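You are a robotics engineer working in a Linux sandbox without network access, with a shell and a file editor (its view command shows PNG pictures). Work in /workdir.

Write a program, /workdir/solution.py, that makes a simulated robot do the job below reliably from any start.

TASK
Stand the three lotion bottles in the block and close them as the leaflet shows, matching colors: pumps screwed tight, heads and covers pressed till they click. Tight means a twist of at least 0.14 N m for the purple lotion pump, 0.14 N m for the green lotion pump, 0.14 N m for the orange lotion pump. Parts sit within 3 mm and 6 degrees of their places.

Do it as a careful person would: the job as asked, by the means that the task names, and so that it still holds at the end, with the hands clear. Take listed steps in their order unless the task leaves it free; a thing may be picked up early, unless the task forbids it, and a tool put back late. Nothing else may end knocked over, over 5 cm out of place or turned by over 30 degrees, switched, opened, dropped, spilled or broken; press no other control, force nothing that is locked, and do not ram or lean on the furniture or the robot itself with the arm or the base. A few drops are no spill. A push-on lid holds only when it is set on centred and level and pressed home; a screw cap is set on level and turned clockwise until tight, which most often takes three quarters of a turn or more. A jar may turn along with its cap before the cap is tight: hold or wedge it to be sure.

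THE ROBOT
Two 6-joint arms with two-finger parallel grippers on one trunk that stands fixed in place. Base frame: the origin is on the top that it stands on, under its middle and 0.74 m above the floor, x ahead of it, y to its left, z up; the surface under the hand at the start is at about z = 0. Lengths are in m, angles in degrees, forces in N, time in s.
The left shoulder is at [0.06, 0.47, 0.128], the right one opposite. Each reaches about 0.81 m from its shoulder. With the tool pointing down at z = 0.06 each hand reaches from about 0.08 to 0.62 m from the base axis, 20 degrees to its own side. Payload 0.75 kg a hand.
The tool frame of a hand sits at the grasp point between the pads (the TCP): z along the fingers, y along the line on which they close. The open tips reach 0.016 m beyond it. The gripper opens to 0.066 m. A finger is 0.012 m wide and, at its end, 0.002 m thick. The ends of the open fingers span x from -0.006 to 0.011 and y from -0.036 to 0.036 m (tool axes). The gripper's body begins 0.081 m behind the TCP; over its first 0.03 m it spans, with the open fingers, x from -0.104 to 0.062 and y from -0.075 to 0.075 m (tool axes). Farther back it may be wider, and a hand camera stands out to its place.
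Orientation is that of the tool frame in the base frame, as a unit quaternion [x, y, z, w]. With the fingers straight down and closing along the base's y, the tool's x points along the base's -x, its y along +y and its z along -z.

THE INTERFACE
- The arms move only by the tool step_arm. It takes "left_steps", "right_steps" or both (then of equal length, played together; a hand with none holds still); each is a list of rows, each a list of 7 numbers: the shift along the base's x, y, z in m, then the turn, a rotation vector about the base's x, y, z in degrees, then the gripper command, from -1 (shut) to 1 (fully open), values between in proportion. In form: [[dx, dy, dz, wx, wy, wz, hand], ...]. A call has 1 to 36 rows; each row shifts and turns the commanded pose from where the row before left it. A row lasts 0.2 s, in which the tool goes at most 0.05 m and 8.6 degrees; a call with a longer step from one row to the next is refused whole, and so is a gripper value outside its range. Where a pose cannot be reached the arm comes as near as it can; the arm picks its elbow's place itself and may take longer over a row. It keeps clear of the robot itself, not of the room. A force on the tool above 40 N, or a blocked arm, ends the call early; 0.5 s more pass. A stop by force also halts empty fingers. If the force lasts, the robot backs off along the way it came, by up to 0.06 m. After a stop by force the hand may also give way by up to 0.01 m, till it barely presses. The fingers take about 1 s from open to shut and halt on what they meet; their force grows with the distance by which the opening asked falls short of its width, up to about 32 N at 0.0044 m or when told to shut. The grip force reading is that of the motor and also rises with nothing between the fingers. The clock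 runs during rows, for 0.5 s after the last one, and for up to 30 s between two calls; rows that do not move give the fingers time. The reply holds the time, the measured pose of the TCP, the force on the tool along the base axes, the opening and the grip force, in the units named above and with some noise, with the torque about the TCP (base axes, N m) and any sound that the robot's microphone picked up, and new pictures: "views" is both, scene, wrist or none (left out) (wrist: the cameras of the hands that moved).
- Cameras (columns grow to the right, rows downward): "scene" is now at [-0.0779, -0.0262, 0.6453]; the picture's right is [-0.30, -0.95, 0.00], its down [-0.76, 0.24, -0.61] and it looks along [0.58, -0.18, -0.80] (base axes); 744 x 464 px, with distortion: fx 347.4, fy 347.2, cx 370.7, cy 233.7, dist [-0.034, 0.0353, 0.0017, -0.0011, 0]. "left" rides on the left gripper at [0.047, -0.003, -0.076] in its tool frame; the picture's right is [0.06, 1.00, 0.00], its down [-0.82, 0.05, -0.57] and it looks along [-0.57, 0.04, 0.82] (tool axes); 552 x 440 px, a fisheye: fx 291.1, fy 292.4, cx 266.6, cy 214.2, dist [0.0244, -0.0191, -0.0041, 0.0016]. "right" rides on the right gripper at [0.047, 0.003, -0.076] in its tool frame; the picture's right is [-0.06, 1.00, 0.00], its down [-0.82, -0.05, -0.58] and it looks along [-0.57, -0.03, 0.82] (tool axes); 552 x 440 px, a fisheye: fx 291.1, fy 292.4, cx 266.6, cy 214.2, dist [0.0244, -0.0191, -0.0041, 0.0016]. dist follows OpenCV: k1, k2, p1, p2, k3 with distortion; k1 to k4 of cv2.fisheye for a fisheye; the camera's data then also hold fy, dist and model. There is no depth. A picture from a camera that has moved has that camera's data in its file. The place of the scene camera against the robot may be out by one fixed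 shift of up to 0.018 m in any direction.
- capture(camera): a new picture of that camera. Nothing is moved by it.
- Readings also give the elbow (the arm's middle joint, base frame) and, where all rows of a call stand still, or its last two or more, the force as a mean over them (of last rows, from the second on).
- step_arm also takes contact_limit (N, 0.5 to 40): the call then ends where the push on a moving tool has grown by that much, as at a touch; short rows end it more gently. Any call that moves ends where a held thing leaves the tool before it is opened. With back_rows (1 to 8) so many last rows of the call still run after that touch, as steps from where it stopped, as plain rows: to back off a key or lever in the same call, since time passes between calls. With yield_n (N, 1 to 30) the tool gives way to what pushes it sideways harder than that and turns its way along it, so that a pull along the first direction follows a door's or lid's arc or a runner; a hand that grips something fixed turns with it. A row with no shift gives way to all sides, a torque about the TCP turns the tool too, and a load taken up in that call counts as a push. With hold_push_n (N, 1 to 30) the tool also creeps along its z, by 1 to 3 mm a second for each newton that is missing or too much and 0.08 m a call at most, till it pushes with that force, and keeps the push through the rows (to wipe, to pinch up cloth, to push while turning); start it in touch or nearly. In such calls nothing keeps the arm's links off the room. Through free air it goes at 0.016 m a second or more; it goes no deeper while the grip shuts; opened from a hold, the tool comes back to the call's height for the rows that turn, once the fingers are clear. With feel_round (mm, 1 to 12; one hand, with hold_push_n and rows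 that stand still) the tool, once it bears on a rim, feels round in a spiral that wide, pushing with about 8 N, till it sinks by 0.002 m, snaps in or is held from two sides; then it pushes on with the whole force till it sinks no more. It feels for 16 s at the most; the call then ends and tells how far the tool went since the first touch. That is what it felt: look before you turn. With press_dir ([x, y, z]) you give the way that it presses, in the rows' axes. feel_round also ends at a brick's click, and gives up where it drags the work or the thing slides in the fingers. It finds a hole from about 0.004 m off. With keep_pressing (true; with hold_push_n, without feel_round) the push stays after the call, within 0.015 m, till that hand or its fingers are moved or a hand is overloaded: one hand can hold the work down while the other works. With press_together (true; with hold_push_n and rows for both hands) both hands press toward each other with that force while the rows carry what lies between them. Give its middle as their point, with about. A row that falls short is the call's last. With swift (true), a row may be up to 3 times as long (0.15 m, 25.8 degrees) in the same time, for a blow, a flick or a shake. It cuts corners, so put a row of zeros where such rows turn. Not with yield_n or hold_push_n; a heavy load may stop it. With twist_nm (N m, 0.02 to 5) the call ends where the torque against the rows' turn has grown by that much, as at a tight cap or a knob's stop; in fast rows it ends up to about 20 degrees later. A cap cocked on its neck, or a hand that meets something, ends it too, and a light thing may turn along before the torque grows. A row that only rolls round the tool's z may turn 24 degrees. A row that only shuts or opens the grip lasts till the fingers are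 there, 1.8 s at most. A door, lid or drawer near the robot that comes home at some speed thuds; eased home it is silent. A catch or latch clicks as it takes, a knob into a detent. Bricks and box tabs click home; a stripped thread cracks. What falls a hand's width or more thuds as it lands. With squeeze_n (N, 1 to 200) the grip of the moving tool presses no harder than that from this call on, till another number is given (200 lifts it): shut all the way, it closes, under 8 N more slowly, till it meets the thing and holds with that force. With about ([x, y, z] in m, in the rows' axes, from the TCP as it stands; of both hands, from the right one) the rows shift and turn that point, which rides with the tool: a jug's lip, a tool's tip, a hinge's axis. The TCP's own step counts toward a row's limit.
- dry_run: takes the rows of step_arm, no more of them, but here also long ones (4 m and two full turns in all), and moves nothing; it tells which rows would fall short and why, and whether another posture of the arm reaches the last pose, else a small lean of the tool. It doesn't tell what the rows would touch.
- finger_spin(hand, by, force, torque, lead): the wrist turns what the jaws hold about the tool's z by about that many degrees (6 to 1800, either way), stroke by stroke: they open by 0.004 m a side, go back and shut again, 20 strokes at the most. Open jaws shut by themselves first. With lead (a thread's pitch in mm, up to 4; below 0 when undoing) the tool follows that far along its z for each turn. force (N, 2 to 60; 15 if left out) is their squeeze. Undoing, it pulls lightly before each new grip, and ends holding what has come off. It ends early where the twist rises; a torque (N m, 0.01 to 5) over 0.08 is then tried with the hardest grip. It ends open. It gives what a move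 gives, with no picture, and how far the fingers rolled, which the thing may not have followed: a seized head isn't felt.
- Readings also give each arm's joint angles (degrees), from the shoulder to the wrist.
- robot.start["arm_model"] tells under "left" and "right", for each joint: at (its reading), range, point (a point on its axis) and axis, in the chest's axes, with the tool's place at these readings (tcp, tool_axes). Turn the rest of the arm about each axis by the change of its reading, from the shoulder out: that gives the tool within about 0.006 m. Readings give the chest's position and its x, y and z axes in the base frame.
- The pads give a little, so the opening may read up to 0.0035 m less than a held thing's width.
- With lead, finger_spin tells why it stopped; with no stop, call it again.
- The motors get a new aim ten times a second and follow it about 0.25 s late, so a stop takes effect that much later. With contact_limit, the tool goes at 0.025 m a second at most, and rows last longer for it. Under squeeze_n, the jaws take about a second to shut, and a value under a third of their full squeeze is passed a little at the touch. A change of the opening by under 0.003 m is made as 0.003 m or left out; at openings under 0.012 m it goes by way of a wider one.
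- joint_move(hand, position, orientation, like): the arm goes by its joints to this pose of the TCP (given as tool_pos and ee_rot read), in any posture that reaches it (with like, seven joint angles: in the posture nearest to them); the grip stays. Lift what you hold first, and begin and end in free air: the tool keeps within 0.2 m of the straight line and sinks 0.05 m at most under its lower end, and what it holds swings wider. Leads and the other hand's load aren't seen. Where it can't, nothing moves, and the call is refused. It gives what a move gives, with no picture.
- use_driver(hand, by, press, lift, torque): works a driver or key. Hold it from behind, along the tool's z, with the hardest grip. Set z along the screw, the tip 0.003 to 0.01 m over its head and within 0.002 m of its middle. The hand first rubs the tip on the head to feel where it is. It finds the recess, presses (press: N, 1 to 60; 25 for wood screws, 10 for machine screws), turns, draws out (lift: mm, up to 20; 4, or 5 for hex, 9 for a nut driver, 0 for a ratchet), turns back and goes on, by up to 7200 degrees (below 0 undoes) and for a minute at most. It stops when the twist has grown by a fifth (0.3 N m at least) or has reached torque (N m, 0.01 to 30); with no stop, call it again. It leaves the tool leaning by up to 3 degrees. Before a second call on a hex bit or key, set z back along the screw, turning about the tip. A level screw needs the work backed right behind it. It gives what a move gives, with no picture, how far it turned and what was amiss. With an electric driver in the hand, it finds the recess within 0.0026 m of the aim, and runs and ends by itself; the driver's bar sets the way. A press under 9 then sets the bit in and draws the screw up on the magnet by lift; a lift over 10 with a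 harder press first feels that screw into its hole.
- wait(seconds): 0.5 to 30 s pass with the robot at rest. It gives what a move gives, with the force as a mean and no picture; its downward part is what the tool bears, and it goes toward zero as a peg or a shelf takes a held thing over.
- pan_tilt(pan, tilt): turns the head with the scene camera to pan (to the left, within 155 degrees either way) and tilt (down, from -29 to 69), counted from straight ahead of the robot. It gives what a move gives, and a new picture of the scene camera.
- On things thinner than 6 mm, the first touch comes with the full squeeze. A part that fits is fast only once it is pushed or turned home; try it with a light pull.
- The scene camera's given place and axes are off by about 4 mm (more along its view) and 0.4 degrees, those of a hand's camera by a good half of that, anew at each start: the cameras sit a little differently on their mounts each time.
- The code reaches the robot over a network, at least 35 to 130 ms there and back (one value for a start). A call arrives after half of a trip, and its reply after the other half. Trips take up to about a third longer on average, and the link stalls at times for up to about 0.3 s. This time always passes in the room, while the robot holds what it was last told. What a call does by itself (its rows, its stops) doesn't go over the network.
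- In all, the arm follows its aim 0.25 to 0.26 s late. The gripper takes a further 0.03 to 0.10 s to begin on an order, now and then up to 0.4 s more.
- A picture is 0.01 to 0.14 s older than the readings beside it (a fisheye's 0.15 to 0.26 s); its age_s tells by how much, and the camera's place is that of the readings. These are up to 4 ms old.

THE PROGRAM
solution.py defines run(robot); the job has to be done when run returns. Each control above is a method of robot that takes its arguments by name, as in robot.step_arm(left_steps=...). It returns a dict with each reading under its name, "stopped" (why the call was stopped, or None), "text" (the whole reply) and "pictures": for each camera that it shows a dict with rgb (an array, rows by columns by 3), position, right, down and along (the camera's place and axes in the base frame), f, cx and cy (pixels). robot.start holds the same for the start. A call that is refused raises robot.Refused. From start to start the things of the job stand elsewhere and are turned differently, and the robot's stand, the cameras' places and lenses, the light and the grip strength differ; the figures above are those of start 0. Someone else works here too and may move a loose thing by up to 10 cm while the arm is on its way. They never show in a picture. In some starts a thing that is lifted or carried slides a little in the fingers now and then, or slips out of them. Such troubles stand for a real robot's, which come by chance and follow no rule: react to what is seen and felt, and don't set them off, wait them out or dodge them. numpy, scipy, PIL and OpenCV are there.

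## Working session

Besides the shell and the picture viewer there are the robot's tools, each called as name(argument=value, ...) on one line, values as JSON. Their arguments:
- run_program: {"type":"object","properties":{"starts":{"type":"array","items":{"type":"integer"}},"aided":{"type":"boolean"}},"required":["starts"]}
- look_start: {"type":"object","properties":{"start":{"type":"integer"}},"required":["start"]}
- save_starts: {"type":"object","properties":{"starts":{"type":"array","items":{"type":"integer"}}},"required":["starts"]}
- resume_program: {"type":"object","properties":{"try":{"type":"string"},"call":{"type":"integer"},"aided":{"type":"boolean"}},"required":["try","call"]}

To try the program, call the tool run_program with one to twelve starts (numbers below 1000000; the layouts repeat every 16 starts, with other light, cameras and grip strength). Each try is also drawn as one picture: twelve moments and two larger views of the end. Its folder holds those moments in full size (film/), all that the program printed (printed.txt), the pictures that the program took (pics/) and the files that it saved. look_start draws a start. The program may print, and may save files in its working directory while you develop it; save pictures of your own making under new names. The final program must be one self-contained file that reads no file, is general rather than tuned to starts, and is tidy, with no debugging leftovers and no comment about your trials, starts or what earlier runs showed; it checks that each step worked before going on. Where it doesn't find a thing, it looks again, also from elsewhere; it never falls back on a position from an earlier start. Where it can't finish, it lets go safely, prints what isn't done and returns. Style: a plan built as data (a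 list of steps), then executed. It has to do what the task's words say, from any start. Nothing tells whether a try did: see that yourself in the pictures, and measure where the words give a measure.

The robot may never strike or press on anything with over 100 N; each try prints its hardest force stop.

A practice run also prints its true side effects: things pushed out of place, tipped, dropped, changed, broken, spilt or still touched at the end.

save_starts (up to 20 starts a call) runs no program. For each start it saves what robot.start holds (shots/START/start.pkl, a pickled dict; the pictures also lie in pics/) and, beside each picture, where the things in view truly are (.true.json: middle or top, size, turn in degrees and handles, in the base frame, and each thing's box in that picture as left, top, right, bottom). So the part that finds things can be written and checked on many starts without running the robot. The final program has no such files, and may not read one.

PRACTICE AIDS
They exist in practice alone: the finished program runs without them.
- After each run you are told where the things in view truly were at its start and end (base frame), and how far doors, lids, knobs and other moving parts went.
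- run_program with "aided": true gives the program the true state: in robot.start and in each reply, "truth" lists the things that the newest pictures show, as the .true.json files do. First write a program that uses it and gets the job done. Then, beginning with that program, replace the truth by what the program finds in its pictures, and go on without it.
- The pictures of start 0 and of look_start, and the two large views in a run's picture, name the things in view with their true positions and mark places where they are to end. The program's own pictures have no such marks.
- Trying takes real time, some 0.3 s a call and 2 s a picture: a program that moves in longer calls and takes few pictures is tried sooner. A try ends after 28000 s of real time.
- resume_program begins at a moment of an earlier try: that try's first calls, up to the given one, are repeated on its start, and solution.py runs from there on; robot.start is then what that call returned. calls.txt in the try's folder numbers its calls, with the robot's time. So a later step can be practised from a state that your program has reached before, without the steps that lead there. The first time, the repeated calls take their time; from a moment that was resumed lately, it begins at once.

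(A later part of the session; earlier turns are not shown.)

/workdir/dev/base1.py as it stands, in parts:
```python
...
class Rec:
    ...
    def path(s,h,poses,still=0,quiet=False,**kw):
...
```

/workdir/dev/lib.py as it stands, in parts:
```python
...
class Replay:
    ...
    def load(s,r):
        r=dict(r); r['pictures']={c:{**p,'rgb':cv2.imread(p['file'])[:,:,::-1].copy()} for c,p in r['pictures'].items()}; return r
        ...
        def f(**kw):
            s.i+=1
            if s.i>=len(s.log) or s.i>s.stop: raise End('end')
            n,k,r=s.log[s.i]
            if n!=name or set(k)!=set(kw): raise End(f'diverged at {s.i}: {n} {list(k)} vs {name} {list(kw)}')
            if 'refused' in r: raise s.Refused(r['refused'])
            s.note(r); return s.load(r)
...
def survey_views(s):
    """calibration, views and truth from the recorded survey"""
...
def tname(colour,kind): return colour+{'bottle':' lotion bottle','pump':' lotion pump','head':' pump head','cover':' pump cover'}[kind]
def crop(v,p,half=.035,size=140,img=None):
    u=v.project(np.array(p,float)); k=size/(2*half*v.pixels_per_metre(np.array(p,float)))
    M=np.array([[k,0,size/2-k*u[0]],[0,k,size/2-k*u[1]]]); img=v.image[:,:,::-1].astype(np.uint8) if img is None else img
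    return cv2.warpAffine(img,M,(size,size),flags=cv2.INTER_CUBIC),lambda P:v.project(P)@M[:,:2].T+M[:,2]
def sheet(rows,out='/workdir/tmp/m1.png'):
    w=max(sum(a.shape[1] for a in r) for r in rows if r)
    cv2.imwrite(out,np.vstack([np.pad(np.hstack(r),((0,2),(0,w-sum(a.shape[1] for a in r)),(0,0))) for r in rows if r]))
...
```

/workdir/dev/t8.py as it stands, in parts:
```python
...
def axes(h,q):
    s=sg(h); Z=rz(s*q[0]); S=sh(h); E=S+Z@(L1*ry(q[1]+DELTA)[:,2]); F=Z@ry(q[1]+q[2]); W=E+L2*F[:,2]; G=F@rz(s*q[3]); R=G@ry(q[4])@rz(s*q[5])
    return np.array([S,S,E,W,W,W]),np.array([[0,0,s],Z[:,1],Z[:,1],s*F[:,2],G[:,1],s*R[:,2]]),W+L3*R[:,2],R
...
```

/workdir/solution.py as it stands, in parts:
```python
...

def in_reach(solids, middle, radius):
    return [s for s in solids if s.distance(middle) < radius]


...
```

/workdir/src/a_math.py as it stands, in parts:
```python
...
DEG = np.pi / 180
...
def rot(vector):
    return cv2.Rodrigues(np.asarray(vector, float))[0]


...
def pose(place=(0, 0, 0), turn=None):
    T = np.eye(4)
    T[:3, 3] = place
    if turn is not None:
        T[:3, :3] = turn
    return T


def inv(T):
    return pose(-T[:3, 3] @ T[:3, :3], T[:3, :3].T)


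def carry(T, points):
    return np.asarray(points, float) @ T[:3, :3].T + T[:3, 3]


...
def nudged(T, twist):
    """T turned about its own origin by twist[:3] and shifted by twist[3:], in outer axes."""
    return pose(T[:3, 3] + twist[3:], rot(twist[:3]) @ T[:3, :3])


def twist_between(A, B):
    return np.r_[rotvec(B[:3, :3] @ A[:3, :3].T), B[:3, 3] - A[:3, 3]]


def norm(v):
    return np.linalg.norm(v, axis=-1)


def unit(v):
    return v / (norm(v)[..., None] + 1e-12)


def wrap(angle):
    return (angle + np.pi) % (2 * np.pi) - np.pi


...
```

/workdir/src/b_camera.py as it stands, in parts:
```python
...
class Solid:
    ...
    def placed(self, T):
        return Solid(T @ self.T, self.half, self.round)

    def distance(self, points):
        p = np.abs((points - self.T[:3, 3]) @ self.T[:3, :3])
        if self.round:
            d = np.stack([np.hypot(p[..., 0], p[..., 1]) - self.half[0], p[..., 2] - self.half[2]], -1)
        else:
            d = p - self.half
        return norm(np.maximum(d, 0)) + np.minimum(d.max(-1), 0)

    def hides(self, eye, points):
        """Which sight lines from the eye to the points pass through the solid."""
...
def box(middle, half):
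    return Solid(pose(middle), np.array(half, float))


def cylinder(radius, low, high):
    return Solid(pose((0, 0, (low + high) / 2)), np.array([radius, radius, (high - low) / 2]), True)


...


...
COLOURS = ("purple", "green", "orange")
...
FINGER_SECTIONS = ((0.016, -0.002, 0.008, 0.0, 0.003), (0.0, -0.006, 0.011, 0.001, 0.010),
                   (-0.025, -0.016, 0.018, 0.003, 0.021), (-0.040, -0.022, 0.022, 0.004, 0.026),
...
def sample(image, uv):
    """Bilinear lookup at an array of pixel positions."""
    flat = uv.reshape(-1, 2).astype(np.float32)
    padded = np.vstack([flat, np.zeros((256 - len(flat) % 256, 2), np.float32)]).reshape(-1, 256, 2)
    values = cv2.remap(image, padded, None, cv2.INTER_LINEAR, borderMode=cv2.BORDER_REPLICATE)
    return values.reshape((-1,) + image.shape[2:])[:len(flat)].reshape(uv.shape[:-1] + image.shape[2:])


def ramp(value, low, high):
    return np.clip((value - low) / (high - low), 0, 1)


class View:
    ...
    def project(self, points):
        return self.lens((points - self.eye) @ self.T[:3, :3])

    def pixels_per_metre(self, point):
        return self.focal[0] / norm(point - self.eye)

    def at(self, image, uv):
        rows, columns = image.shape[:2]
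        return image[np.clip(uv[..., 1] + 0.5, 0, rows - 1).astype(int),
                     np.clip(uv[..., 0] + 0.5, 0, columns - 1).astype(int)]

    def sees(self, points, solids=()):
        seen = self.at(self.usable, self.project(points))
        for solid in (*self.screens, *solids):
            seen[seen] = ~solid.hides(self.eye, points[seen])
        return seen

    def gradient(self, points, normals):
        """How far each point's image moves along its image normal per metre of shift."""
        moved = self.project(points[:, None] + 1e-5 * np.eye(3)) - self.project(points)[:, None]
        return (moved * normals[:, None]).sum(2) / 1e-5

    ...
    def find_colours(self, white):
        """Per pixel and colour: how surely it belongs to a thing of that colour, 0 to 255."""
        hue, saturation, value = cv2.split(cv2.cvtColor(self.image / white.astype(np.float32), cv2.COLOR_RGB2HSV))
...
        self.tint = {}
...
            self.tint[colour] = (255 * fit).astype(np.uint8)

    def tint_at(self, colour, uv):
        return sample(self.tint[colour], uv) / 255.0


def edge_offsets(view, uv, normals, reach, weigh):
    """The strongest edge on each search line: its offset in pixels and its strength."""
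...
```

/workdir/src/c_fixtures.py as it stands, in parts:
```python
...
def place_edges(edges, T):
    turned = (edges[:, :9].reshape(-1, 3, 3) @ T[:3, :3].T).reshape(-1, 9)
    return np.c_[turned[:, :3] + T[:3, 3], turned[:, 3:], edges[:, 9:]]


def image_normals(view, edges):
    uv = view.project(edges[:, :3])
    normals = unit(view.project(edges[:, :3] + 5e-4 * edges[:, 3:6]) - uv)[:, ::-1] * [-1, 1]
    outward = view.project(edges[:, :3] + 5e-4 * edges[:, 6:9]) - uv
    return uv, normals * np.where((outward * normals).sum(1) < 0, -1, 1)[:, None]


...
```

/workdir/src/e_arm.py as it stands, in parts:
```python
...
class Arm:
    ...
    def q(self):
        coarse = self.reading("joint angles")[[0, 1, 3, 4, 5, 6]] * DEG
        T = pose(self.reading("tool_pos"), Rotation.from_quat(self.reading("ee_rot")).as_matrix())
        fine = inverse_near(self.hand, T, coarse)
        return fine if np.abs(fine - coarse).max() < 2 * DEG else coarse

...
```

View /workdir/tmp/m1.png

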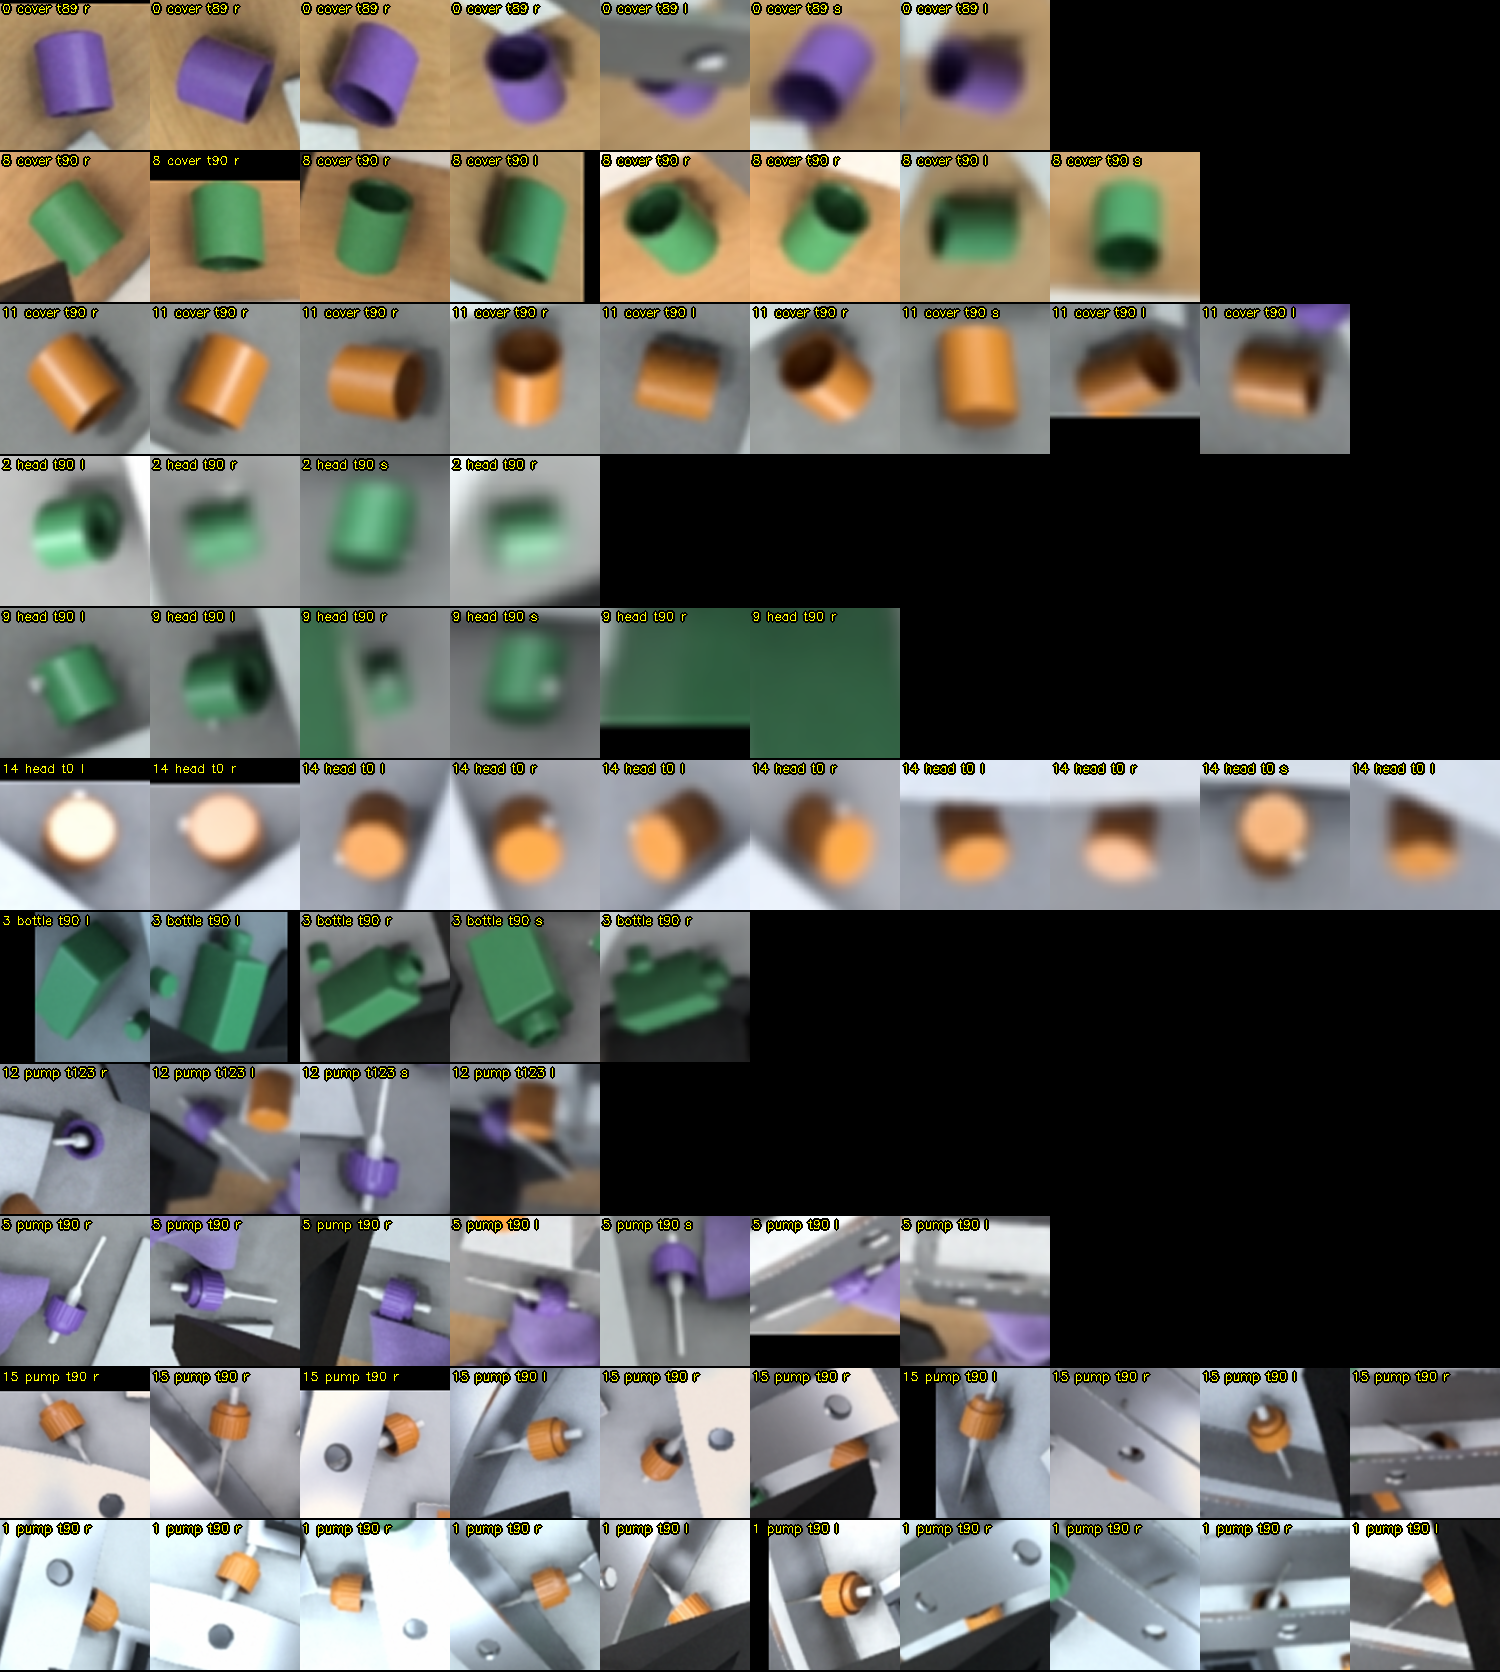

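```bash
cd /workdir && python3 - <<'E'
p='src/b_camera.py'; s=open(p).read()
a=s.index('HUES = '); b=s.index('FINGER_SECTIONS')
s=s[:a]+'''HUES = {"purple": (264, 16, (0.10, 0.22, 0.30, 0.38)), "green": (138, 20, (0.10, 0.18, 0.24, 0.33)),
        "orange": (27, 8, (0.12, 0.25, 0.48, 0.60))}
'''+s[b:]
a=s.index('        saturation = saturation * value'); b=s.index('    def tint_at')
s=s[:a]+'''        saturation = saturation * value / (value + 3)
        self.tint = {}
        for colour, (middle, span, levels) in HUES.items():
            fit = ramp(np.abs(hue - middle), span + 12, span) * np.interp(saturation, levels, (0, 0.3, 0.3, 1))
            self.tint[colour] = (255 * fit).astype(np.uint8)

'''+s[b:]
s=s.replace('''    flat = uv.reshape(-1, 2).astype(np.float32)
    padded = np.vstack([flat, np.zeros((256 - len(flat) % 256, 2), np.float32)]).reshape(-1, 256, 2)
''','''    flat = uv.reshape(-1, 2).astype(np.float32)
    padded = np.vstack([flat, np.zeros((256 - len(flat) % 256, 2), np.float32)]).reshape(-1, 256, 2)
''')
s=s.replace('''def in_reach(solids, middle, radius):
    return [s for s in solids if s.distance(middle) < radius]
''','''def in_the_way(solids, eye, middle, radius):
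    """The solids that may hide something within the radius of a point."""
    line = np.linspace(middle, eye, int(norm(eye - middle) / 0.01) + 2)
    return [s for s in solids if s.distance(line).min() < radius + 0.005]
''')
open(p,'w').write(s)
E
cat > src/d_parts.py <<'E'


# ---------------------------------------------------------------- the parts

@dataclass
class Shape:
    """A kind of part. Its z points up when it is assembled; a bottle's label looks along -x."""
    coloured: list
    pale: list
    grip: float
    depth: float
    squeeze: float
    bore: float = 0.0

    def __post_init__(self):
        self.solids = self.coloured + self.pale
        self.half = self.coloured[0].half
        self.round = self.coloured[0].round
        self.edges = np.vstack([solid_edges(s, i >= len(self.coloured)) for i, s in enumerate(self.solids)])
        self.balls = np.c_[self.edges[::3, :3], np.zeros(len(self.edges[::3]))]
        self.radius = norm(self.balls).max()


def solid_edges(solid, pale):
    """Samples of the lines that can form a solid's outline: point, tangent, both faces' normals, paleness."""
    r, _, h = solid.half
    sides, rows = 24 if solid.round else 4, []
    for k in range(sides):
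        out, along = rot(Z * 2 * np.pi * k / sides).T[:2]
        corner, beside = rot(Z * np.pi / sides) @ out, rot(Z * 2 * np.pi / sides) @ out
        count = max(2, round(h / 0.002))
        rows += [[*(r if solid.round else r * 1.39) * corner + z * Z, *Z, *out, *beside]
                 for z in h * (2 * np.arange(count) + 1 - count) / count]
        if r > 0.005 or k % 4 == 0:
            rows += [[*r * out + s * along + end * h * Z, *along, *out, *end * Z] for end in (-1, 1)
                     for s in ([0] if solid.round else np.linspace(-0.8, 0.8, 9) * r)]
    rows = np.array(rows)
    return np.c_[carry(solid.T, rows[:, :3]), rows[:, 3:], np.full(len(rows), pale)]


SHAPES = {
    "bottle": Shape([box((0, 0, 0), (0.021, 0.021, 0.035)), cylinder(0.0115, 0.035, 0.050)], [], 0.011, 0.010, 22),
    "pump": Shape([cylinder(0.015, -0.00925, 0.00925), cylinder(0.0125, 0.00925, 0.01525)],
                  [cylinder(0.0035, 0.01525, 0.02775), cylinder(0.005, -0.028, -0.00925),
                   cylinder(0.002, -0.06725, -0.028)], 0.0, 0.006, 200),
    "head": Shape([cylinder(0.0085, -0.0085, 0.0085)], [], 0.0005, 0.0055, 200, 0.0025),
    "cover": Shape([cylinder(0.015, -0.017, 0.017)], [], 0.002, 0.008, 200, 0.009),
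}
FLIP = pose(turn=rot(X * np.pi))


@dataclass(eq=False)
class Part:
    colour: str
    kind: str
    T: np.ndarray = None
    quality: float = 0.0
    since: int = 0
    done: bool = False

    def __str__(self):
        return f"{self.colour} {self.kind}"

    @property
    def shape(self):
        return SHAPES[self.kind]

    @property
    def middle(self):
        return self.T[:3, 3]

    @property
    def upright(self):
        return self.T[2, 2] > np.cos(15 * DEG)

    @property
    def solids(self):
        return [] if self.T is None else [s.placed(self.T) for s in self.shape.solids]


def outline(shape, T, view, solids):
    """The part's visible edge samples: point, tangent, outward, paleness, whether they lie within it."""
    eye, edges = carry(inv(T), view.eye), shape.edges
    sight = unit(eye - edges[:, :3])
    first, second = (sight * edges[:, 6:9]).sum(1), (sight * edges[:, 9:12]).sum(1)
    sharp = (edges[:, 6:9] * edges[:, 9:12]).sum(1) < 0.5
    crease = sharp & (np.minimum(first, second) > 0.2) & (edges[:, 12] == 0)
    chosen = crease | ((first > 0) != (second > 0))
    edges, crease, sight = edges[chosen], crease[chosen], sight[chosen]
    outward = edges[:, 6:9] + edges[:, 9:12]
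    seen, beyond = np.ones(len(edges), bool), edges[:, :3] + 0.0008 * outward - 0.1 * sight
    for i, solid in enumerate(shape.solids):
        seen &= ~solid.hides(eye, edges[:, :3] + 0.0002 * outward)
        seen &= crease | (solid.distance(edges[:, :3]) > -0.0003) | (edges[:, 12] > 0)
        if i < len(shape.coloured) and len(shape.coloured) > 1:
            crease = crease | solid.hides(eye, beyond)
    rows = place_edges(np.c_[edges[:, :6], outward, edges[:, 12], crease][seen], T)
    return rows[view.sees(rows[:, :3] + 0.0006 * rows[:, 6:9], solids)]


def measure(part, T, view, solids, reach):
    """Searches for the part's edges: Jacobian by its twist, offsets (m), strength, resolution, edges."""
    edges = outline(part.shape, T, view, solids)
    if len(edges) < 6:
        return None
    uv, normals = image_normals(view, edges)
    scale, pale, within = view.pixels_per_metre(T[:3, 3]), edges[:, 9:10] > 0, edges[:, 10:11] > 0

    def weigh(line, change, size):
        inner, outer = (view.tint_at(part.colour, line + k * normals[:, None]) for k in (-1.7, 1.7))
        border = np.maximum(inner - outer, 0) + 0.5 * np.minimum(inner, 0.3) * (outer < 0.5)
        trust = np.where(pale, np.where(change.sum(2) < 0, 0.5, 0.2),
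                         np.where(within, 0.4 * ramp(np.maximum(inner, outer), 0, 0.3), border))
        return trust * np.minimum(size / 12, 1) * (1 + size / 100) * view.at(view.usable, line)

    offsets, strength = edge_offsets(view, uv, normals, max(2, round(reach * scale)), weigh)
    g = view.gradient(edges[:, :3], normals)
    size = norm(g)
    g = g / size[:, None]
    return np.c_[np.cross(edges[:, :3] - T[:3, 3], g), g], offsets / size, np.minimum(strength, 1), size, edges


def spread(turn, shift, axes=np.eye(3)):
    """The information matrix of a twist with these deviations (degrees, m) along the given axes."""
    sigma = np.r_[np.broadcast_to(turn, 3) * DEG, np.broadcast_to(shift, 3)]
    both = np.kron(np.eye(2), axes)
    return both @ np.diag(sigma ** -2) @ both.T


def fit(part, T, views, solids, prior, reaches=(0.005, 0.004, 0.003, 0.002, 0.0015, 0.001)):
    """Fits the part's outline to the views, from T. Returns the pose and how well it fits, 0 to 1."""
    start, quality = T, 0.0
    hiding = [in_the_way(solids, view.eye, T[:3, 3], part.shape.radius + reaches[0]) for view in views]
    for reach in reaches:
        found = [m for view, screens in zip(views, hiding) if (m := measure(part, T, view, screens, reach))]
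        if not found:
            return T, 0.0
        J, offsets, strength, scale, edges = (np.concatenate(column) for column in zip(*found))
        width, step, gone = 0.4 * reach + 0.5 / scale, np.zeros(6), twist_between(start, T)
        for _ in range(4):
            miss = offsets - J @ step
            w = strength / (1 + (miss / width) ** 2) ** 2 / (2 * width) ** 2
            step += np.linalg.solve(J.T @ (J * w[:, None]) + prior, J.T @ (w * miss) - prior @ (gone + step))
        T = nudged(T, step)
        met = np.exp(-0.5 * ((offsets - J @ step) / (0.0003 + 0.2 * reach + 0.4 / scale)) ** 2) * strength
        worth = np.where(edges[:, 9:11].any(1), 0.4, 1) * np.minimum(scale, 1500)
        quality = float(met @ np.minimum(scale, 1500) / (worth.sum() + 4000))
    return T, quality


def best_views(point, views, solids, count):
    """The sharpest views that show the neighbourhood of a point."""
    cloud = point + 0.011 * np.vstack([np.eye(3), -np.eye(3)[:2]])
    worth = [v.sees(cloud, in_the_way(solids, v.eye, point, 0.011)).mean() * v.pixels_per_metre(point) for v in views]
    return [views[i] for i in np.argsort(worth)[::-1][:count] if worth[i] > 100]


def face_samples(T, points, normal, view, solids, least):
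    """Pixels of points on a face of a part, if the view shows it squarely enough, and that view's worth."""
    points = carry(T, points)
    facing = unit(view.eye - points.mean(0)) @ T[:3, :3] @ normal
    seen = view.sees(points, in_the_way(solids, view.eye, T[:3, 3], 0.04)) if facing > least else [False]
    if np.mean(seen) < 0.5:
        return None, 0.0
    return view.project(points[seen]), facing * np.mean(seen) * view.pixels_per_metre(T[:3, 3]) / 1000


def label_evidence(part, T, views, solids):
    """How surely the face that looks along -x of T is the white label (above 0) or bare (below)."""
    points = [[-0.0215, y, z] for y in np.linspace(-0.011, 0.011, 5) for z in np.linspace(-0.009, 0.009, 5)]
    total = weight = 0.0
    for view in views:
        uv, worth = face_samples(T, points, -X, view, solids, 0.2)
        if worth:
            total += worth * np.clip(1 - 2.2 * view.tint_at(part.colour, uv).mean(), -1, 1)
            weight += worth
    return total / (weight + 0.2)


def bore_evidence(part, T, views, solids):
    """How surely the end that looks along -z of T is open (above 0) or closed (below)."""
    shape, total, weight = part.shape, 0.0, 0.0
    ring = np.array([rot(Z * a) @ X for a in np.arange(12) * np.pi / 6])
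    points = np.vstack([ring * shape.bore, ring * shape.bore / 2]) - shape.half[2] * Z
    for view in views:
        uv, worth = face_samples(T, points, -Z, view, solids, 0.35)
        if worth:
            around = ring * 0.0063 - shape.half[2] * Z if part.kind == "head" else shape.balls[:, :3] * 0.8
            bright = np.percentile(sample(view.image, view.project(carry(T, around))).max(1), 75)
            dark = np.percentile(sample(view.image, uv).max(1), 25)
            total += worth * np.clip(np.log((0.72 if part.kind == "head" else 0.42) * bright / (dark + 1)) * 3, -1, 1)
            weight += worth
    return total / (weight + 0.2)


def orient(part, views, solids):
    """Turns the part's frame to its label or open end. Returns how clear the choice was."""
    if part.kind == "pump":
        return 1.0
    if part.kind == "bottle":
        options, evidence = [part.T @ pose(turn=rot(Z * k * np.pi / 2)) for k in range(4)], label_evidence
    else:
        options, evidence = [part.T, part.T @ FLIP], bore_evidence
    scores = np.array([evidence(part, T, views, solids) for T in options])
    part.T = options[scores.argmax()]
    return float(np.diff(np.sort(scores))[-1])


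VOXEL = 0.005
VOXELS = np.stack(np.meshgrid(np.arange(-0.02, 0.64, VOXEL), np.arange(-0.5, 0.5, VOXEL),
                              np.arange(0.003, 0.15, VOXEL), indexing="ij"), -1).astype(np.float32)


def colour_votes(views, solids):
    """Per colour and voxel: the share of the views that show that colour there."""
    points = VOXELS.reshape(-1, 3)
    hits = np.zeros(len(points), np.float32)
    for view in views:
        strong = (np.max(list(view.tint.values()), 0) > 100) & view.usable
        for i in range(0, len(points), 50000):
            hits[i:i + 50000] += view.at(strong, view.project(points[i:i + 50000]))
    index = np.nonzero(hits >= 2)[0]
    for solid in solids:
        index = index[solid.distance(points[index]) > 0.002]
    tints, weights = np.zeros((2, len(COLOURS), len(index)))
    for view in views:
        uv = view.project(points[index])
        weight = view.sees(points[index], solids) * np.minimum(view.pixels_per_metre(points[index]) / 1000, 1)
        tint = np.array([view.tint_at(colour, uv) for colour in COLOURS])
        tints += weight * tint
        weights += weight * (1 - 0.8 * (tint.max(0) - tint))
    votes = np.zeros((len(COLOURS), len(points)), np.float32)
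    votes[:, index] = ramp(tints / (weights + 0.35), 0.35, 0.75)
    return dict(zip(COLOURS, votes.reshape(-1, *VOXELS.shape[:3])))


def blobs(votes, size, count):
    """The middles of the clearest lumps of about this size in the votes."""
    inner, outer = (ndimage.gaussian_filter(votes, k * size / VOXEL, mode="constant") for k in (0.27, 0.6))
    score = inner - outer
    peaks = np.argwhere((score == ndimage.maximum_filter(score, 5)) & (score > 0.05))
    return [VOXELS[tuple(p)].astype(float) for p in sorted(peaks, key=lambda p: -score[tuple(p)])[:count]]


def postures(kind):
    """Orientations to start a fit from."""
    turns = 4 if kind in ("head", "cover") else 8
    slopes = (90, 125) if kind == "pump" else (90,)
    standing = [rot(Z * yaw * DEG) for yaw in ((0, 30, 60) if kind == "bottle" else (0,))]
    return standing + [rot(Z * k * np.pi / 4) @ rot(Y * slope * DEG) for slope in slopes for k in range(turns)]


def fit_near(part, middle, views, solids):
    """The best pose of the part around a point, in any posture, and its quality."""
    views, loose = best_views(middle, views, solids, 6), spread(20, 0.01)
    fits = [fit(part, pose(middle - 0.003 * R[:, 2] * (part.kind in ("bottle", "pump")), R), views[:4], solids, loose,
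                (0.007, 0.005, 0.003)) for R in postures(part.kind)]
    fits = sorted(fits, key=lambda f: -f[1])[:3]
    return max((fit(part, T, views, solids, loose, (0.003, 0.002, 0.0015, 0.001)) for T, _ in fits), key=lambda f: f[1])


def find_parts(parts, views, solids):
    """Finds each of the parts anywhere on the table; where one is not found, its pose is None."""
    votes, solids = colour_votes(views, solids), list(solids)
    sizes = {"bottle": 0.05, "cover": 0.03, "pump": 0.026, "head": 0.017}
    for kind, size in sizes.items():
        for part in (p for p in parts if p.kind == kind):
            part.T, part.quality = None, 0.0
            for middle in blobs(votes[part.colour], size, 6):
                T, quality = fit_near(part, middle, views, solids)
                if quality > max(part.quality, 0.3):
                    part.T, part.quality = T, quality
                if part.quality > 0.7:
                    break
            for solid in part.solids:
                votes[part.colour][solid.distance(VOXELS) < 0.005] = 0
            solids += part.solids
E
cat > dev/t19.py <<'E'
from lib import *
def draw_part(v,p,solids,size=140,half=None):
    a,pr=crop(v,p.middle,half or p.shape.radius*1.3,size); E=outline(p.shape,p.T,v,solids)
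    for u,e in zip(pr(E[:,:3]),E): cv2.circle(a,(int(u[0]*8),int(u[1]*8)),6,(255,255,0) if e[9] else (0,255,255) if e[10] else (0,0,255),-1,cv2.LINE_AA,3)
    return a
if __name__=='__main__':
  for s in map(int,sys.argv[1:]):
    cal,views,truth=survey_views(s); sol=cal.solids(); t=time.time()
    parts=[Part(c,k) for k in SHAPES for c in COLOURS]; find_parts(parts,views,sol); out=[]
    for p in parts:
        if p.T is None: out.append(f'{p} MISSING'); continue
        o=sol+[x for q in parts if q is not p for x in q.solids]; m=orient(p,views,o); tr=truth[tname(p.colour,p.kind)]
        c=carry(p.T,[0,0,{'bottle':.0075,'pump':-.01975}.get(p.kind,0)]); tilt=np.arccos(p.T[2,2])/DEG; e=(c-tr['c'])*1e3
        lab='' if p.kind!='bottle' or tr['tilt'] else ' y%.0f'%(wrap(np.arctan2(p.T[1,0],p.T[0,0])-(tr['yaw']+90)*DEG)/DEG)
        out.append(f"{p.colour[0]}{p.kind[0]} q{p.quality:.2f} m{m:.1f} e{norm(e):.0f} t{tilt-tr['tilt']:.0f}{lab}"+('!!!' if norm(e)>5 or abs(tilt-tr['tilt'])>10 else ''))
    print(s,'%.0fs'%(time.time()-t),' | '.join(out),flush=True); pickle.dump([(p.colour,p.kind,p.T) for p in parts],open(f'../tmp/parts{s}.pkl','wb'))
E
cd dev; export OMP_NUM_THREADS=1 OPENBLAS_NUM_THREADS=1; (python3 t19.py 0 2 & python3 t19.py 3 5; wait)
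```

```text
0 12s purple bottle MISSING | green bottle MISSING | ob q0.59 m0.6 e1 t1 y-2 | pp q0.77 m1.0 e1 t2 | gp q0.45 m1.0 e29 t-82!!! | op q0.73 m1.0 e1 t0 | ph q0.71 m0.0 e211 t88!!! | gh q0.68 m0.8 e0 t1 | oh q0.71 m1.0 e0 t1 | pc q0.68 m0.8 e1 t-1 | gc q0.71 m0.9 e1 t1 | oc q0.89 m0.9 e1 t1
3 14s purple bottle MISSING | gb q0.48 m0.0 e2 t-1 | orange bottle MISSING | pp q0.75 m1.0 e1 t2 | gp q0.46 m1.0 e9 t15!!! | op q0.66 m1.0 e2 t3 | ph q0.70 m1.0 e1 t2 | gh q0.70 m0.0 e212 t79!!! | oh q0.69 m0.0 e144 t84!!! | pc q0.73 m1.0 e1 t1 | gc q0.69 m1.0 e1 t1 | oc q0.77 m1.0 e1 t1
5 10s purple bottle MISSING | gb q0.55 m0.7 e2 t2 y-4 | ob q0.56 m0.2 e2 t3 y0 | pp q0.70 m1.0 e2 t1 | gp q0.74 m1.0 e1 t1 | op q0.76 m1.0 e1 t3 | ph q0.71 m0.9 e1 t0 | gh q0.80 m0.9 e1 t3 | oh q0.78 m1.0 e1 t2 | pc q0.70 m0.5 e1 t-1 | gc q0.82 m1.0 e1 t0 | oc q0.74 m1.0 e1 t0
2 12s pb q0.34 m0.7 e5 t3 y0 | green bottle MISSING | orange bottle MISSING | pp q0.68 m1.0 e1 t2 | green pump MISSING | op q0.72 m1.0 e0 t0 | ph q0.70 m0.0 e217 t80!!! | gh q0.70 m0.6 e1 t-0 | oh q0.67 m1.0 e1 t1 | pc q0.64 m1.0 e1 t1 | gc q0.72 m1.0 e1 t1 | oc q0.66 m0.9 e1 t1
```

```bash
cd /workdir/dev && cat > t20.py <<'E'
from t19 import *
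s=int(sys.argv[1]); cal,views,truth=survey_views(s); sol=cal.solids(); V=colour_votes(views,sol)
top=np.dstack([V[c].sum(2)/6 for c in COLOURS]).clip(0,1); top=cv2.resize((top[::-1,::-1]*255).astype(np.uint8),None,fx=3,fy=3,interpolation=0); rows=[[top]]
for c in COLOURS:
    t=truth[tname(c,'bottle')]; print(c,t['c'],[(b*1e3).round() for b in blobs(V[c],.05,6)])
    p=Part(c,'bottle',pose(t['c']-[0,0,.0075],rot(Z*t['yaw']*DEG))); vs=best_views(p.middle,views,sol,6)
    T,q=fit(p,p.T,vs,sol,spread(20,.01)); print(q,twist_between(p.T,T)*np.repeat([1/DEG,1e3],3)); p.T=T
    rows.append([draw_part(v,p,sol,250) for v in vs])
sheet(rows)
E
python3 t20.py 2
```

```text
purple [0.44 0.16 0.05] [array([435., 165.,  63.]), array([ 390., -225.,   33.]), array([ 145., -165.,   18.]), array([ 305., -445.,   23.]), array([ 275., -350.,   23.]), array([525.,  10.,  63.])]
0.5628369184837635 [-1.54 -0.59 -0.05  0.59 -1.99 -0.66]
green [0.24 0.25 0.05] [array([235., 250.,  63.]), array([ 300., -235.,   33.]), array([525., -40.,  68.]), array([530., 110.,  83.]), array([ 405., -110.,   28.]), array([310.,  85.,  28.])]
0.6114397898998243 [-4.64 -1.6   0.59  1.06 -1.53 -1.92]
orange [0.45 0.08 0.05] [array([460.,  80.,  68.]), array([ 165., -305.,   18.]), array([ 335., -110.,   93.]), array([525., -80.,  63.]), array([535.,  75.,  78.]), array([310.,   5.,  28.])]
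0.5525889061555462 [ 1.14  4.29  0.4  -3.02  0.69  0.01]
```

View /workdir/tmp/m1.png

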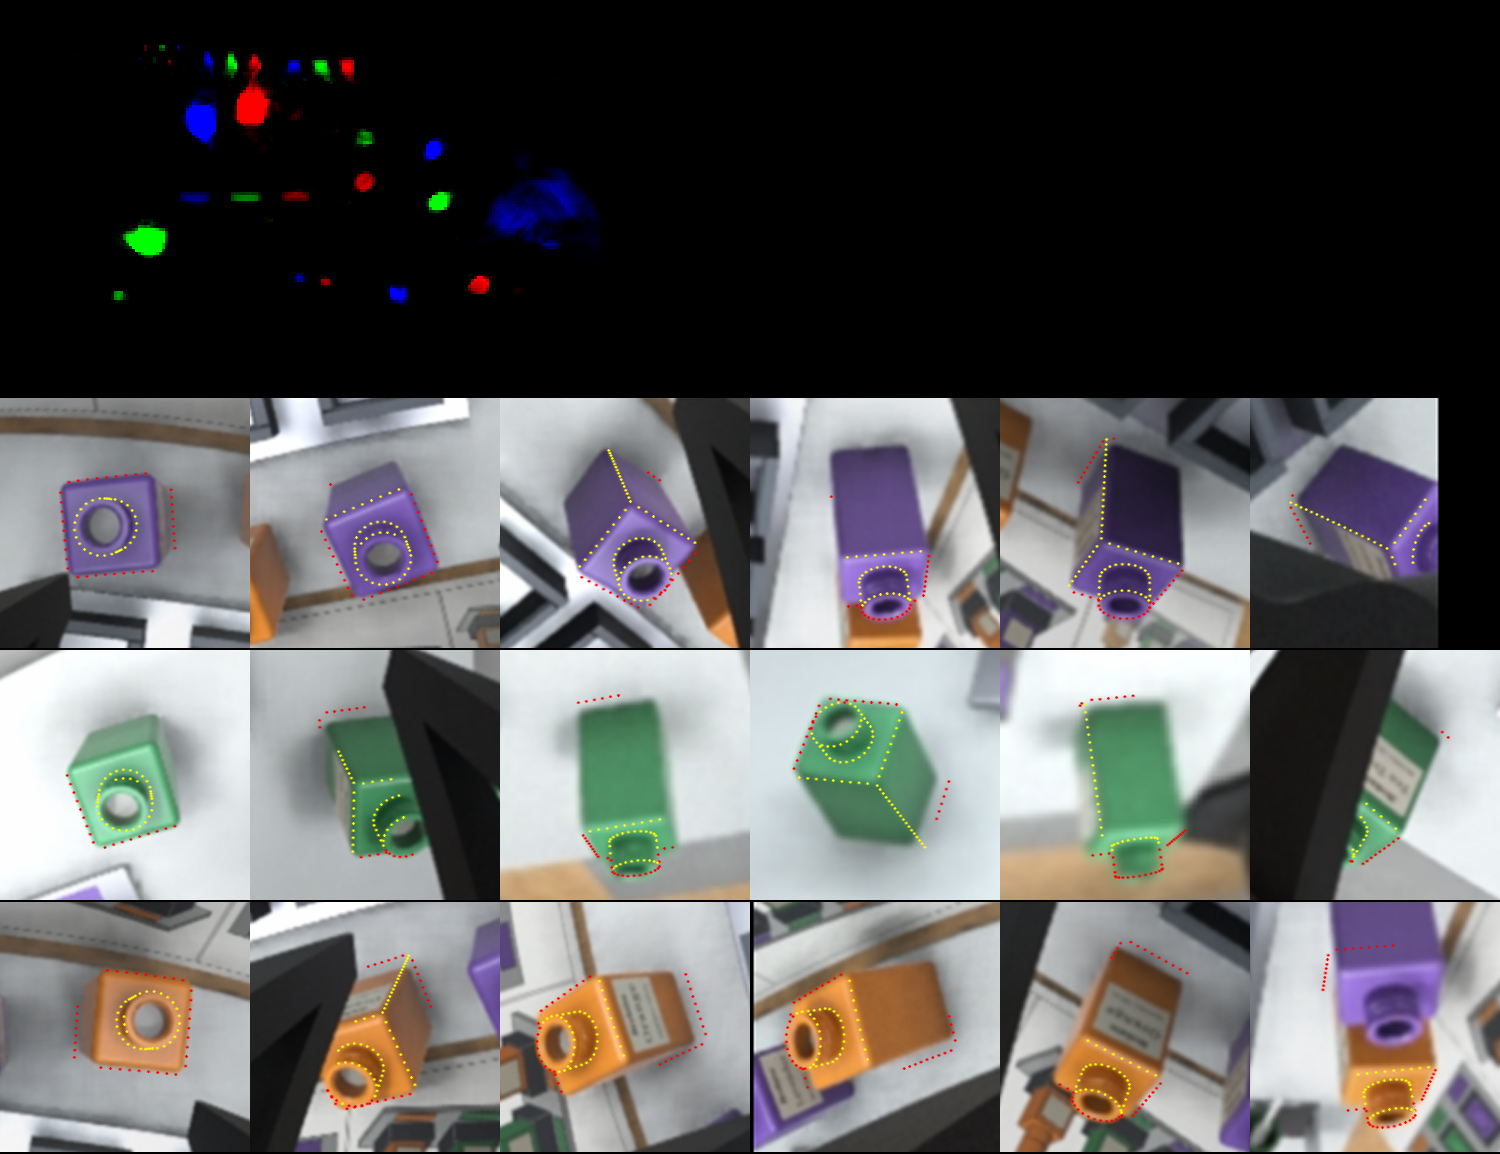

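```bash
cd /workdir && python3 - <<'E'
p='src/d_parts.py'; s=open(p).read()
a=s.index('@dataclass\nclass Shape'); b=s.index('FLIP = ')
s=s[:a]+'''@dataclass
class Shape:
    """A kind of part. Its z points up when it is assembled; a bottle's label looks along -x."""
    coloured: list
    pale: list
    grip: float
    depth: float
    squeeze: float
    bore: float = 0.0

    def __post_init__(self):
        self.solids = self.coloured + self.pale
        self.half, self.round = self.coloured[0].half, self.coloured[0].round
        self.edges = np.vstack([np.insert(solid_edges(s), 13, i, 1) for i, s in enumerate(self.solids)])
        self.balls = self.edges[::3, [0, 1, 2, 12]]
        self.radius = norm(self.balls).max()


def solid_edges(solid):
    """Samples of the lines that can outline a solid: point, tangent, both faces' normals, rounding."""
    r, _, h = solid.half
    sides, bevel, rows = (24, 0.0005, []) if solid.round else (4, 0.003, [])
    r, h = r - bevel, h - bevel
    for k in range(sides):
        out, along = rot(Z * 2 * np.pi * k / sides).T[:2]
        beside = rot(Z * 2 * np.pi / sides) @ out
        corner, count = unit(out + beside) if solid.round else out + beside, max(2, round(h / 0.002))
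        rows += [[*r * corner + z * Z, *Z, *out, *beside] for z in h * (2 * np.arange(count) + 1 - count) / count]
        if r > 0.005 or k % 4 == 0:
            rows += [[*r * out + s * along + end * h * Z, *along, *out, *end * Z] for end in (-1, 1)
                     for s in ([0] if solid.round else np.linspace(-0.9, 0.9, 9) * r)]
    rows = np.array(rows)
    return np.c_[carry(solid.T, rows[:, :3]), rows[:, 3:], np.full(len(rows), bevel)]


SHAPES = {
    "bottle": Shape([box((0, 0, 0), (0.021, 0.021, 0.035)), cylinder(0.0108, 0.035, 0.050)], [], 0.011, 0.010, 22),
    "pump": Shape([cylinder(0.015, -0.00925, 0.00925), cylinder(0.0125, 0.00925, 0.01525)],
                  [cylinder(0.0035, 0.01525, 0.02775), cylinder(0.005, -0.028, -0.00925),
                   cylinder(0.002, -0.06725, -0.028)], 0.0, 0.006, 200),
    "head": Shape([cylinder(0.0085, -0.0085, 0.0085)], [], 0.0005, 0.0055, 200, 0.0025),
    "cover": Shape([cylinder(0.015, -0.017, 0.017)], [], 0.002, 0.008, 200, 0.009),
}
'''+s[b:]
a=s.index('def outline(shape'); b=s.index('def measure(')
s=s[:a]+'''def outline(shape, T, view, solids):
    """The part's visible edge samples: point, tangent, outward, paleness, whether they lie within it."""
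    eye, edges = carry(inv(T), view.eye), shape.edges
    sight = unit(eye - edges[:, :3])
    first, second = (sight * edges[:, 6:9]).sum(1), (sight * edges[:, 9:12]).sum(1)
    pale, sharp = edges[:, 13] >= len(shape.coloured), (edges[:, 6:9] * edges[:, 9:12]).sum(1) < 0.5
    within = sharp & (np.minimum(first, second) > 0.2) & ~pale
    chosen = within | ((first > 0) != (second > 0))
    edges, within, pale, sight = edges[chosen], within[chosen], pale[chosen], sight[chosen]
    between, across = unit(edges[:, 6:9] + edges[:, 9:12]), unit(np.cross(edges[:, 3:6], sight))
    outward = np.where(within[:, None], between, across * np.sign((across * between).sum(1, keepdims=True)))
    points, seen = edges[:, :3] + edges[:, 12:13] * outward, np.ones(len(edges), bool)
    for i, solid in enumerate(shape.solids if len(shape.solids) > 1 else []):
        seen &= ~solid.hides(eye, points) | (edges[:, 13] == i)
        if i < len(shape.coloured):
            within |= solid.hides(eye, points + 0.001 * outward - 0.1 * sight) & (edges[:, 13] != i)
    rows = place_edges(np.c_[points, edges[:, 3:6], outward, pale, within, edges[:, 11:]][seen], T)
    return rows[view.sees(rows[:, :3] + 0.0015 * unit(view.eye - rows[:, :3]), solids)]


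'''+s[b:]
open(p,'w').write(s)
E
cd dev && cat > t21.py <<'E'
from t19 import *
R={}
for s in (0,2,6,11,13,15):
    cal,views,truth=survey_views(s); sol=cal.solids(); old={(c,k):T for c,k,T in pickle.load(open(f'../tmp/parts{s}.pkl','rb'))} if os.path.exists(f'../tmp/parts{s}.pkl') else {}
    for c in COLOURS:
      for k in SHAPES:
        t=truth[tname(c,k)]; off={'bottle':.0075,'pump':-.01975}.get(k,0)
        if t['tilt']==0: T=pose(t['c']-[0,0,off],rot(Z*t['yaw']*DEG))
        elif old.get((c,k)) is not None and norm(carry(old[c,k],[0,0,off])-t['c'])<.004: T=old[c,k]
        else: continue
        p=Part(c,k,T); vs=best_views(p.middle,views,sol,6)
        T,q=fit(p,p.T,vs,sol,spread(.5 if t['tilt']==0 else 10,.01)); 
        if t['tilt']==0: R.setdefault((k,'dz'),[]).append([T[2,3]+off-t['c'][2]]); R.setdefault((k,'z'),[]).append([(T[2,3]-(.01 if t['foot_top_z'][0]>.005 else 0))])
        R.setdefault((k,'q'),[]).append([q/1e3])
        for v in vs:
            m=measure(p,T,v,sol,.002)
            if m is None or v.pixels_per_metre(p.middle)<1100: continue
            J,o,st,sc,E=m
            for key in {tuple(e) for e in np.c_[E[:,13],E[:,11].round(),E[:,10]]}:
                sel=(np.c_[E[:,13],E[:,11].round(),E[:,10]]==key).all(1)&(st>.15); R.setdefault((k,'piece %d end %d within %d'%key),[]).append(o[sel])
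for k in sorted(R):
    a=np.concatenate(R[k])*1e3
    if len(a)>3: print(k,len(a),np.percentile(a,[15,50,85]))
E
python3 t21.py
```

```text
('bottle', 'dz') 18 [-0.13  0.09  0.21]
('bottle', 'piece 0 end -1 within 0') 335 [-0.98 -0.39  0.04]
('bottle', 'piece 0 end 0 within 0') 713 [-1.04 -0.62 -0.19]
('bottle', 'piece 0 end 0 within 1') 9 [1.61 1.68 1.98]
('bottle', 'piece 0 end 1 within 0') 562 [-0.38 -0.15  0.08]
('bottle', 'piece 0 end 1 within 1') 189 [-1.11 -0.37  0.29]
('bottle', 'piece 1 end -1 within 1') 273 [-0.2   0.08  0.32]
('bottle', 'piece 1 end 0 within 1') 152 [-0.61 -0.07  0.31]
('bottle', 'piece 1 end 1 within 0') 48 [-0.2   0.51  1.  ]
('bottle', 'piece 1 end 1 within 1') 397 [-0.07  0.17  0.59]
('bottle', 'q') 18 [0.61 0.66 0.69]
('bottle', 'z') 18 [35.37 35.59 35.71]
('cover', 'dz') 15 [-0.53 -0.24  0.48]
('cover', 'piece 0 end -1 within 0') 65 [-0.6   0.02  0.16]
('cover', 'piece 0 end 0 within 0') 136 [-0.54 -0.1   0.35]
('cover', 'piece 0 end 1 within 0') 117 [0.07 0.26 0.47]
('cover', 'piece 0 end 1 within 1') 27 [-1.65 -1.2   0.29]
('cover', 'q') 16 [0.68 0.72 0.81]
('cover', 'z') 15 [17.32 17.71 17.76]
('head', 'dz') 16 [-0.14  0.09  0.29]
('head', 'piece 0 end -1 within 0') 113 [-0.22 -0.02  0.24]
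('head', 'piece 0 end 0 within 0') 88 [-0.02  0.35  0.6 ]
('head', 'piece 0 end 1 within 0') 151 [-0.77  0.2   0.41]
('head', 'piece 0 end 1 within 1') 10 [-0.63 -0.31 -0.  ]
('head', 'q') 17 [0.63 0.72 0.76]
('head', 'z') 16 [8.86 9.09 9.29]
('pump', 'dz') 4 [0.09 0.14 0.18]
('pump', 'piece 0 end -1 within 0') 177 [-0.24 -0.05  0.14]
('pump', 'piece 0 end 0 within 0') 144 [-0.15  0.05  0.26]
('pump', 'piece 0 end 1 within 0') 168 [-0.13  0.05  0.21]
('pump', 'piece 0 end 1 within 1') 107 [0.18 0.36 0.5 ]
('pump', 'piece 1 end -1 within 1') 190 [-0.47 -0.26  0.02]
('pump', 'piece 1 end 0 within 1') 63 [-1.6  -0.21  1.01]
('pump', 'piece 1 end 1 within 0') 151 [-1.19 -0.31  0.58]
('pump', 'piece 1 end 1 within 1') 176 [-1.11 -0.69  1.02]
('pump', 'piece 2 end -1 within 1') 47 [-0.27 -0.03  0.18]
('pump', 'piece 2 end 0 within 1') 105 [-1.02 -0.31  0.06]
('pump', 'piece 2 end 1 within 0') 21 [-0.53 -0.3  -0.11]
('pump', 'piece 2 end 1 within 1') 31 [-0.41 -0.17 -0.03]
('pump', 'piece 4 end -1 within 0') 12 [-2.49 -0.84 -0.3 ]
('pump', 'piece 4 end 0 within 0') 19 [-0.56 -0.13  0.07]
('pump', 'q') 6 [0.68 0.72 0.78]
('pump', 'z') 4 [75.84 75.89 75.93]
```

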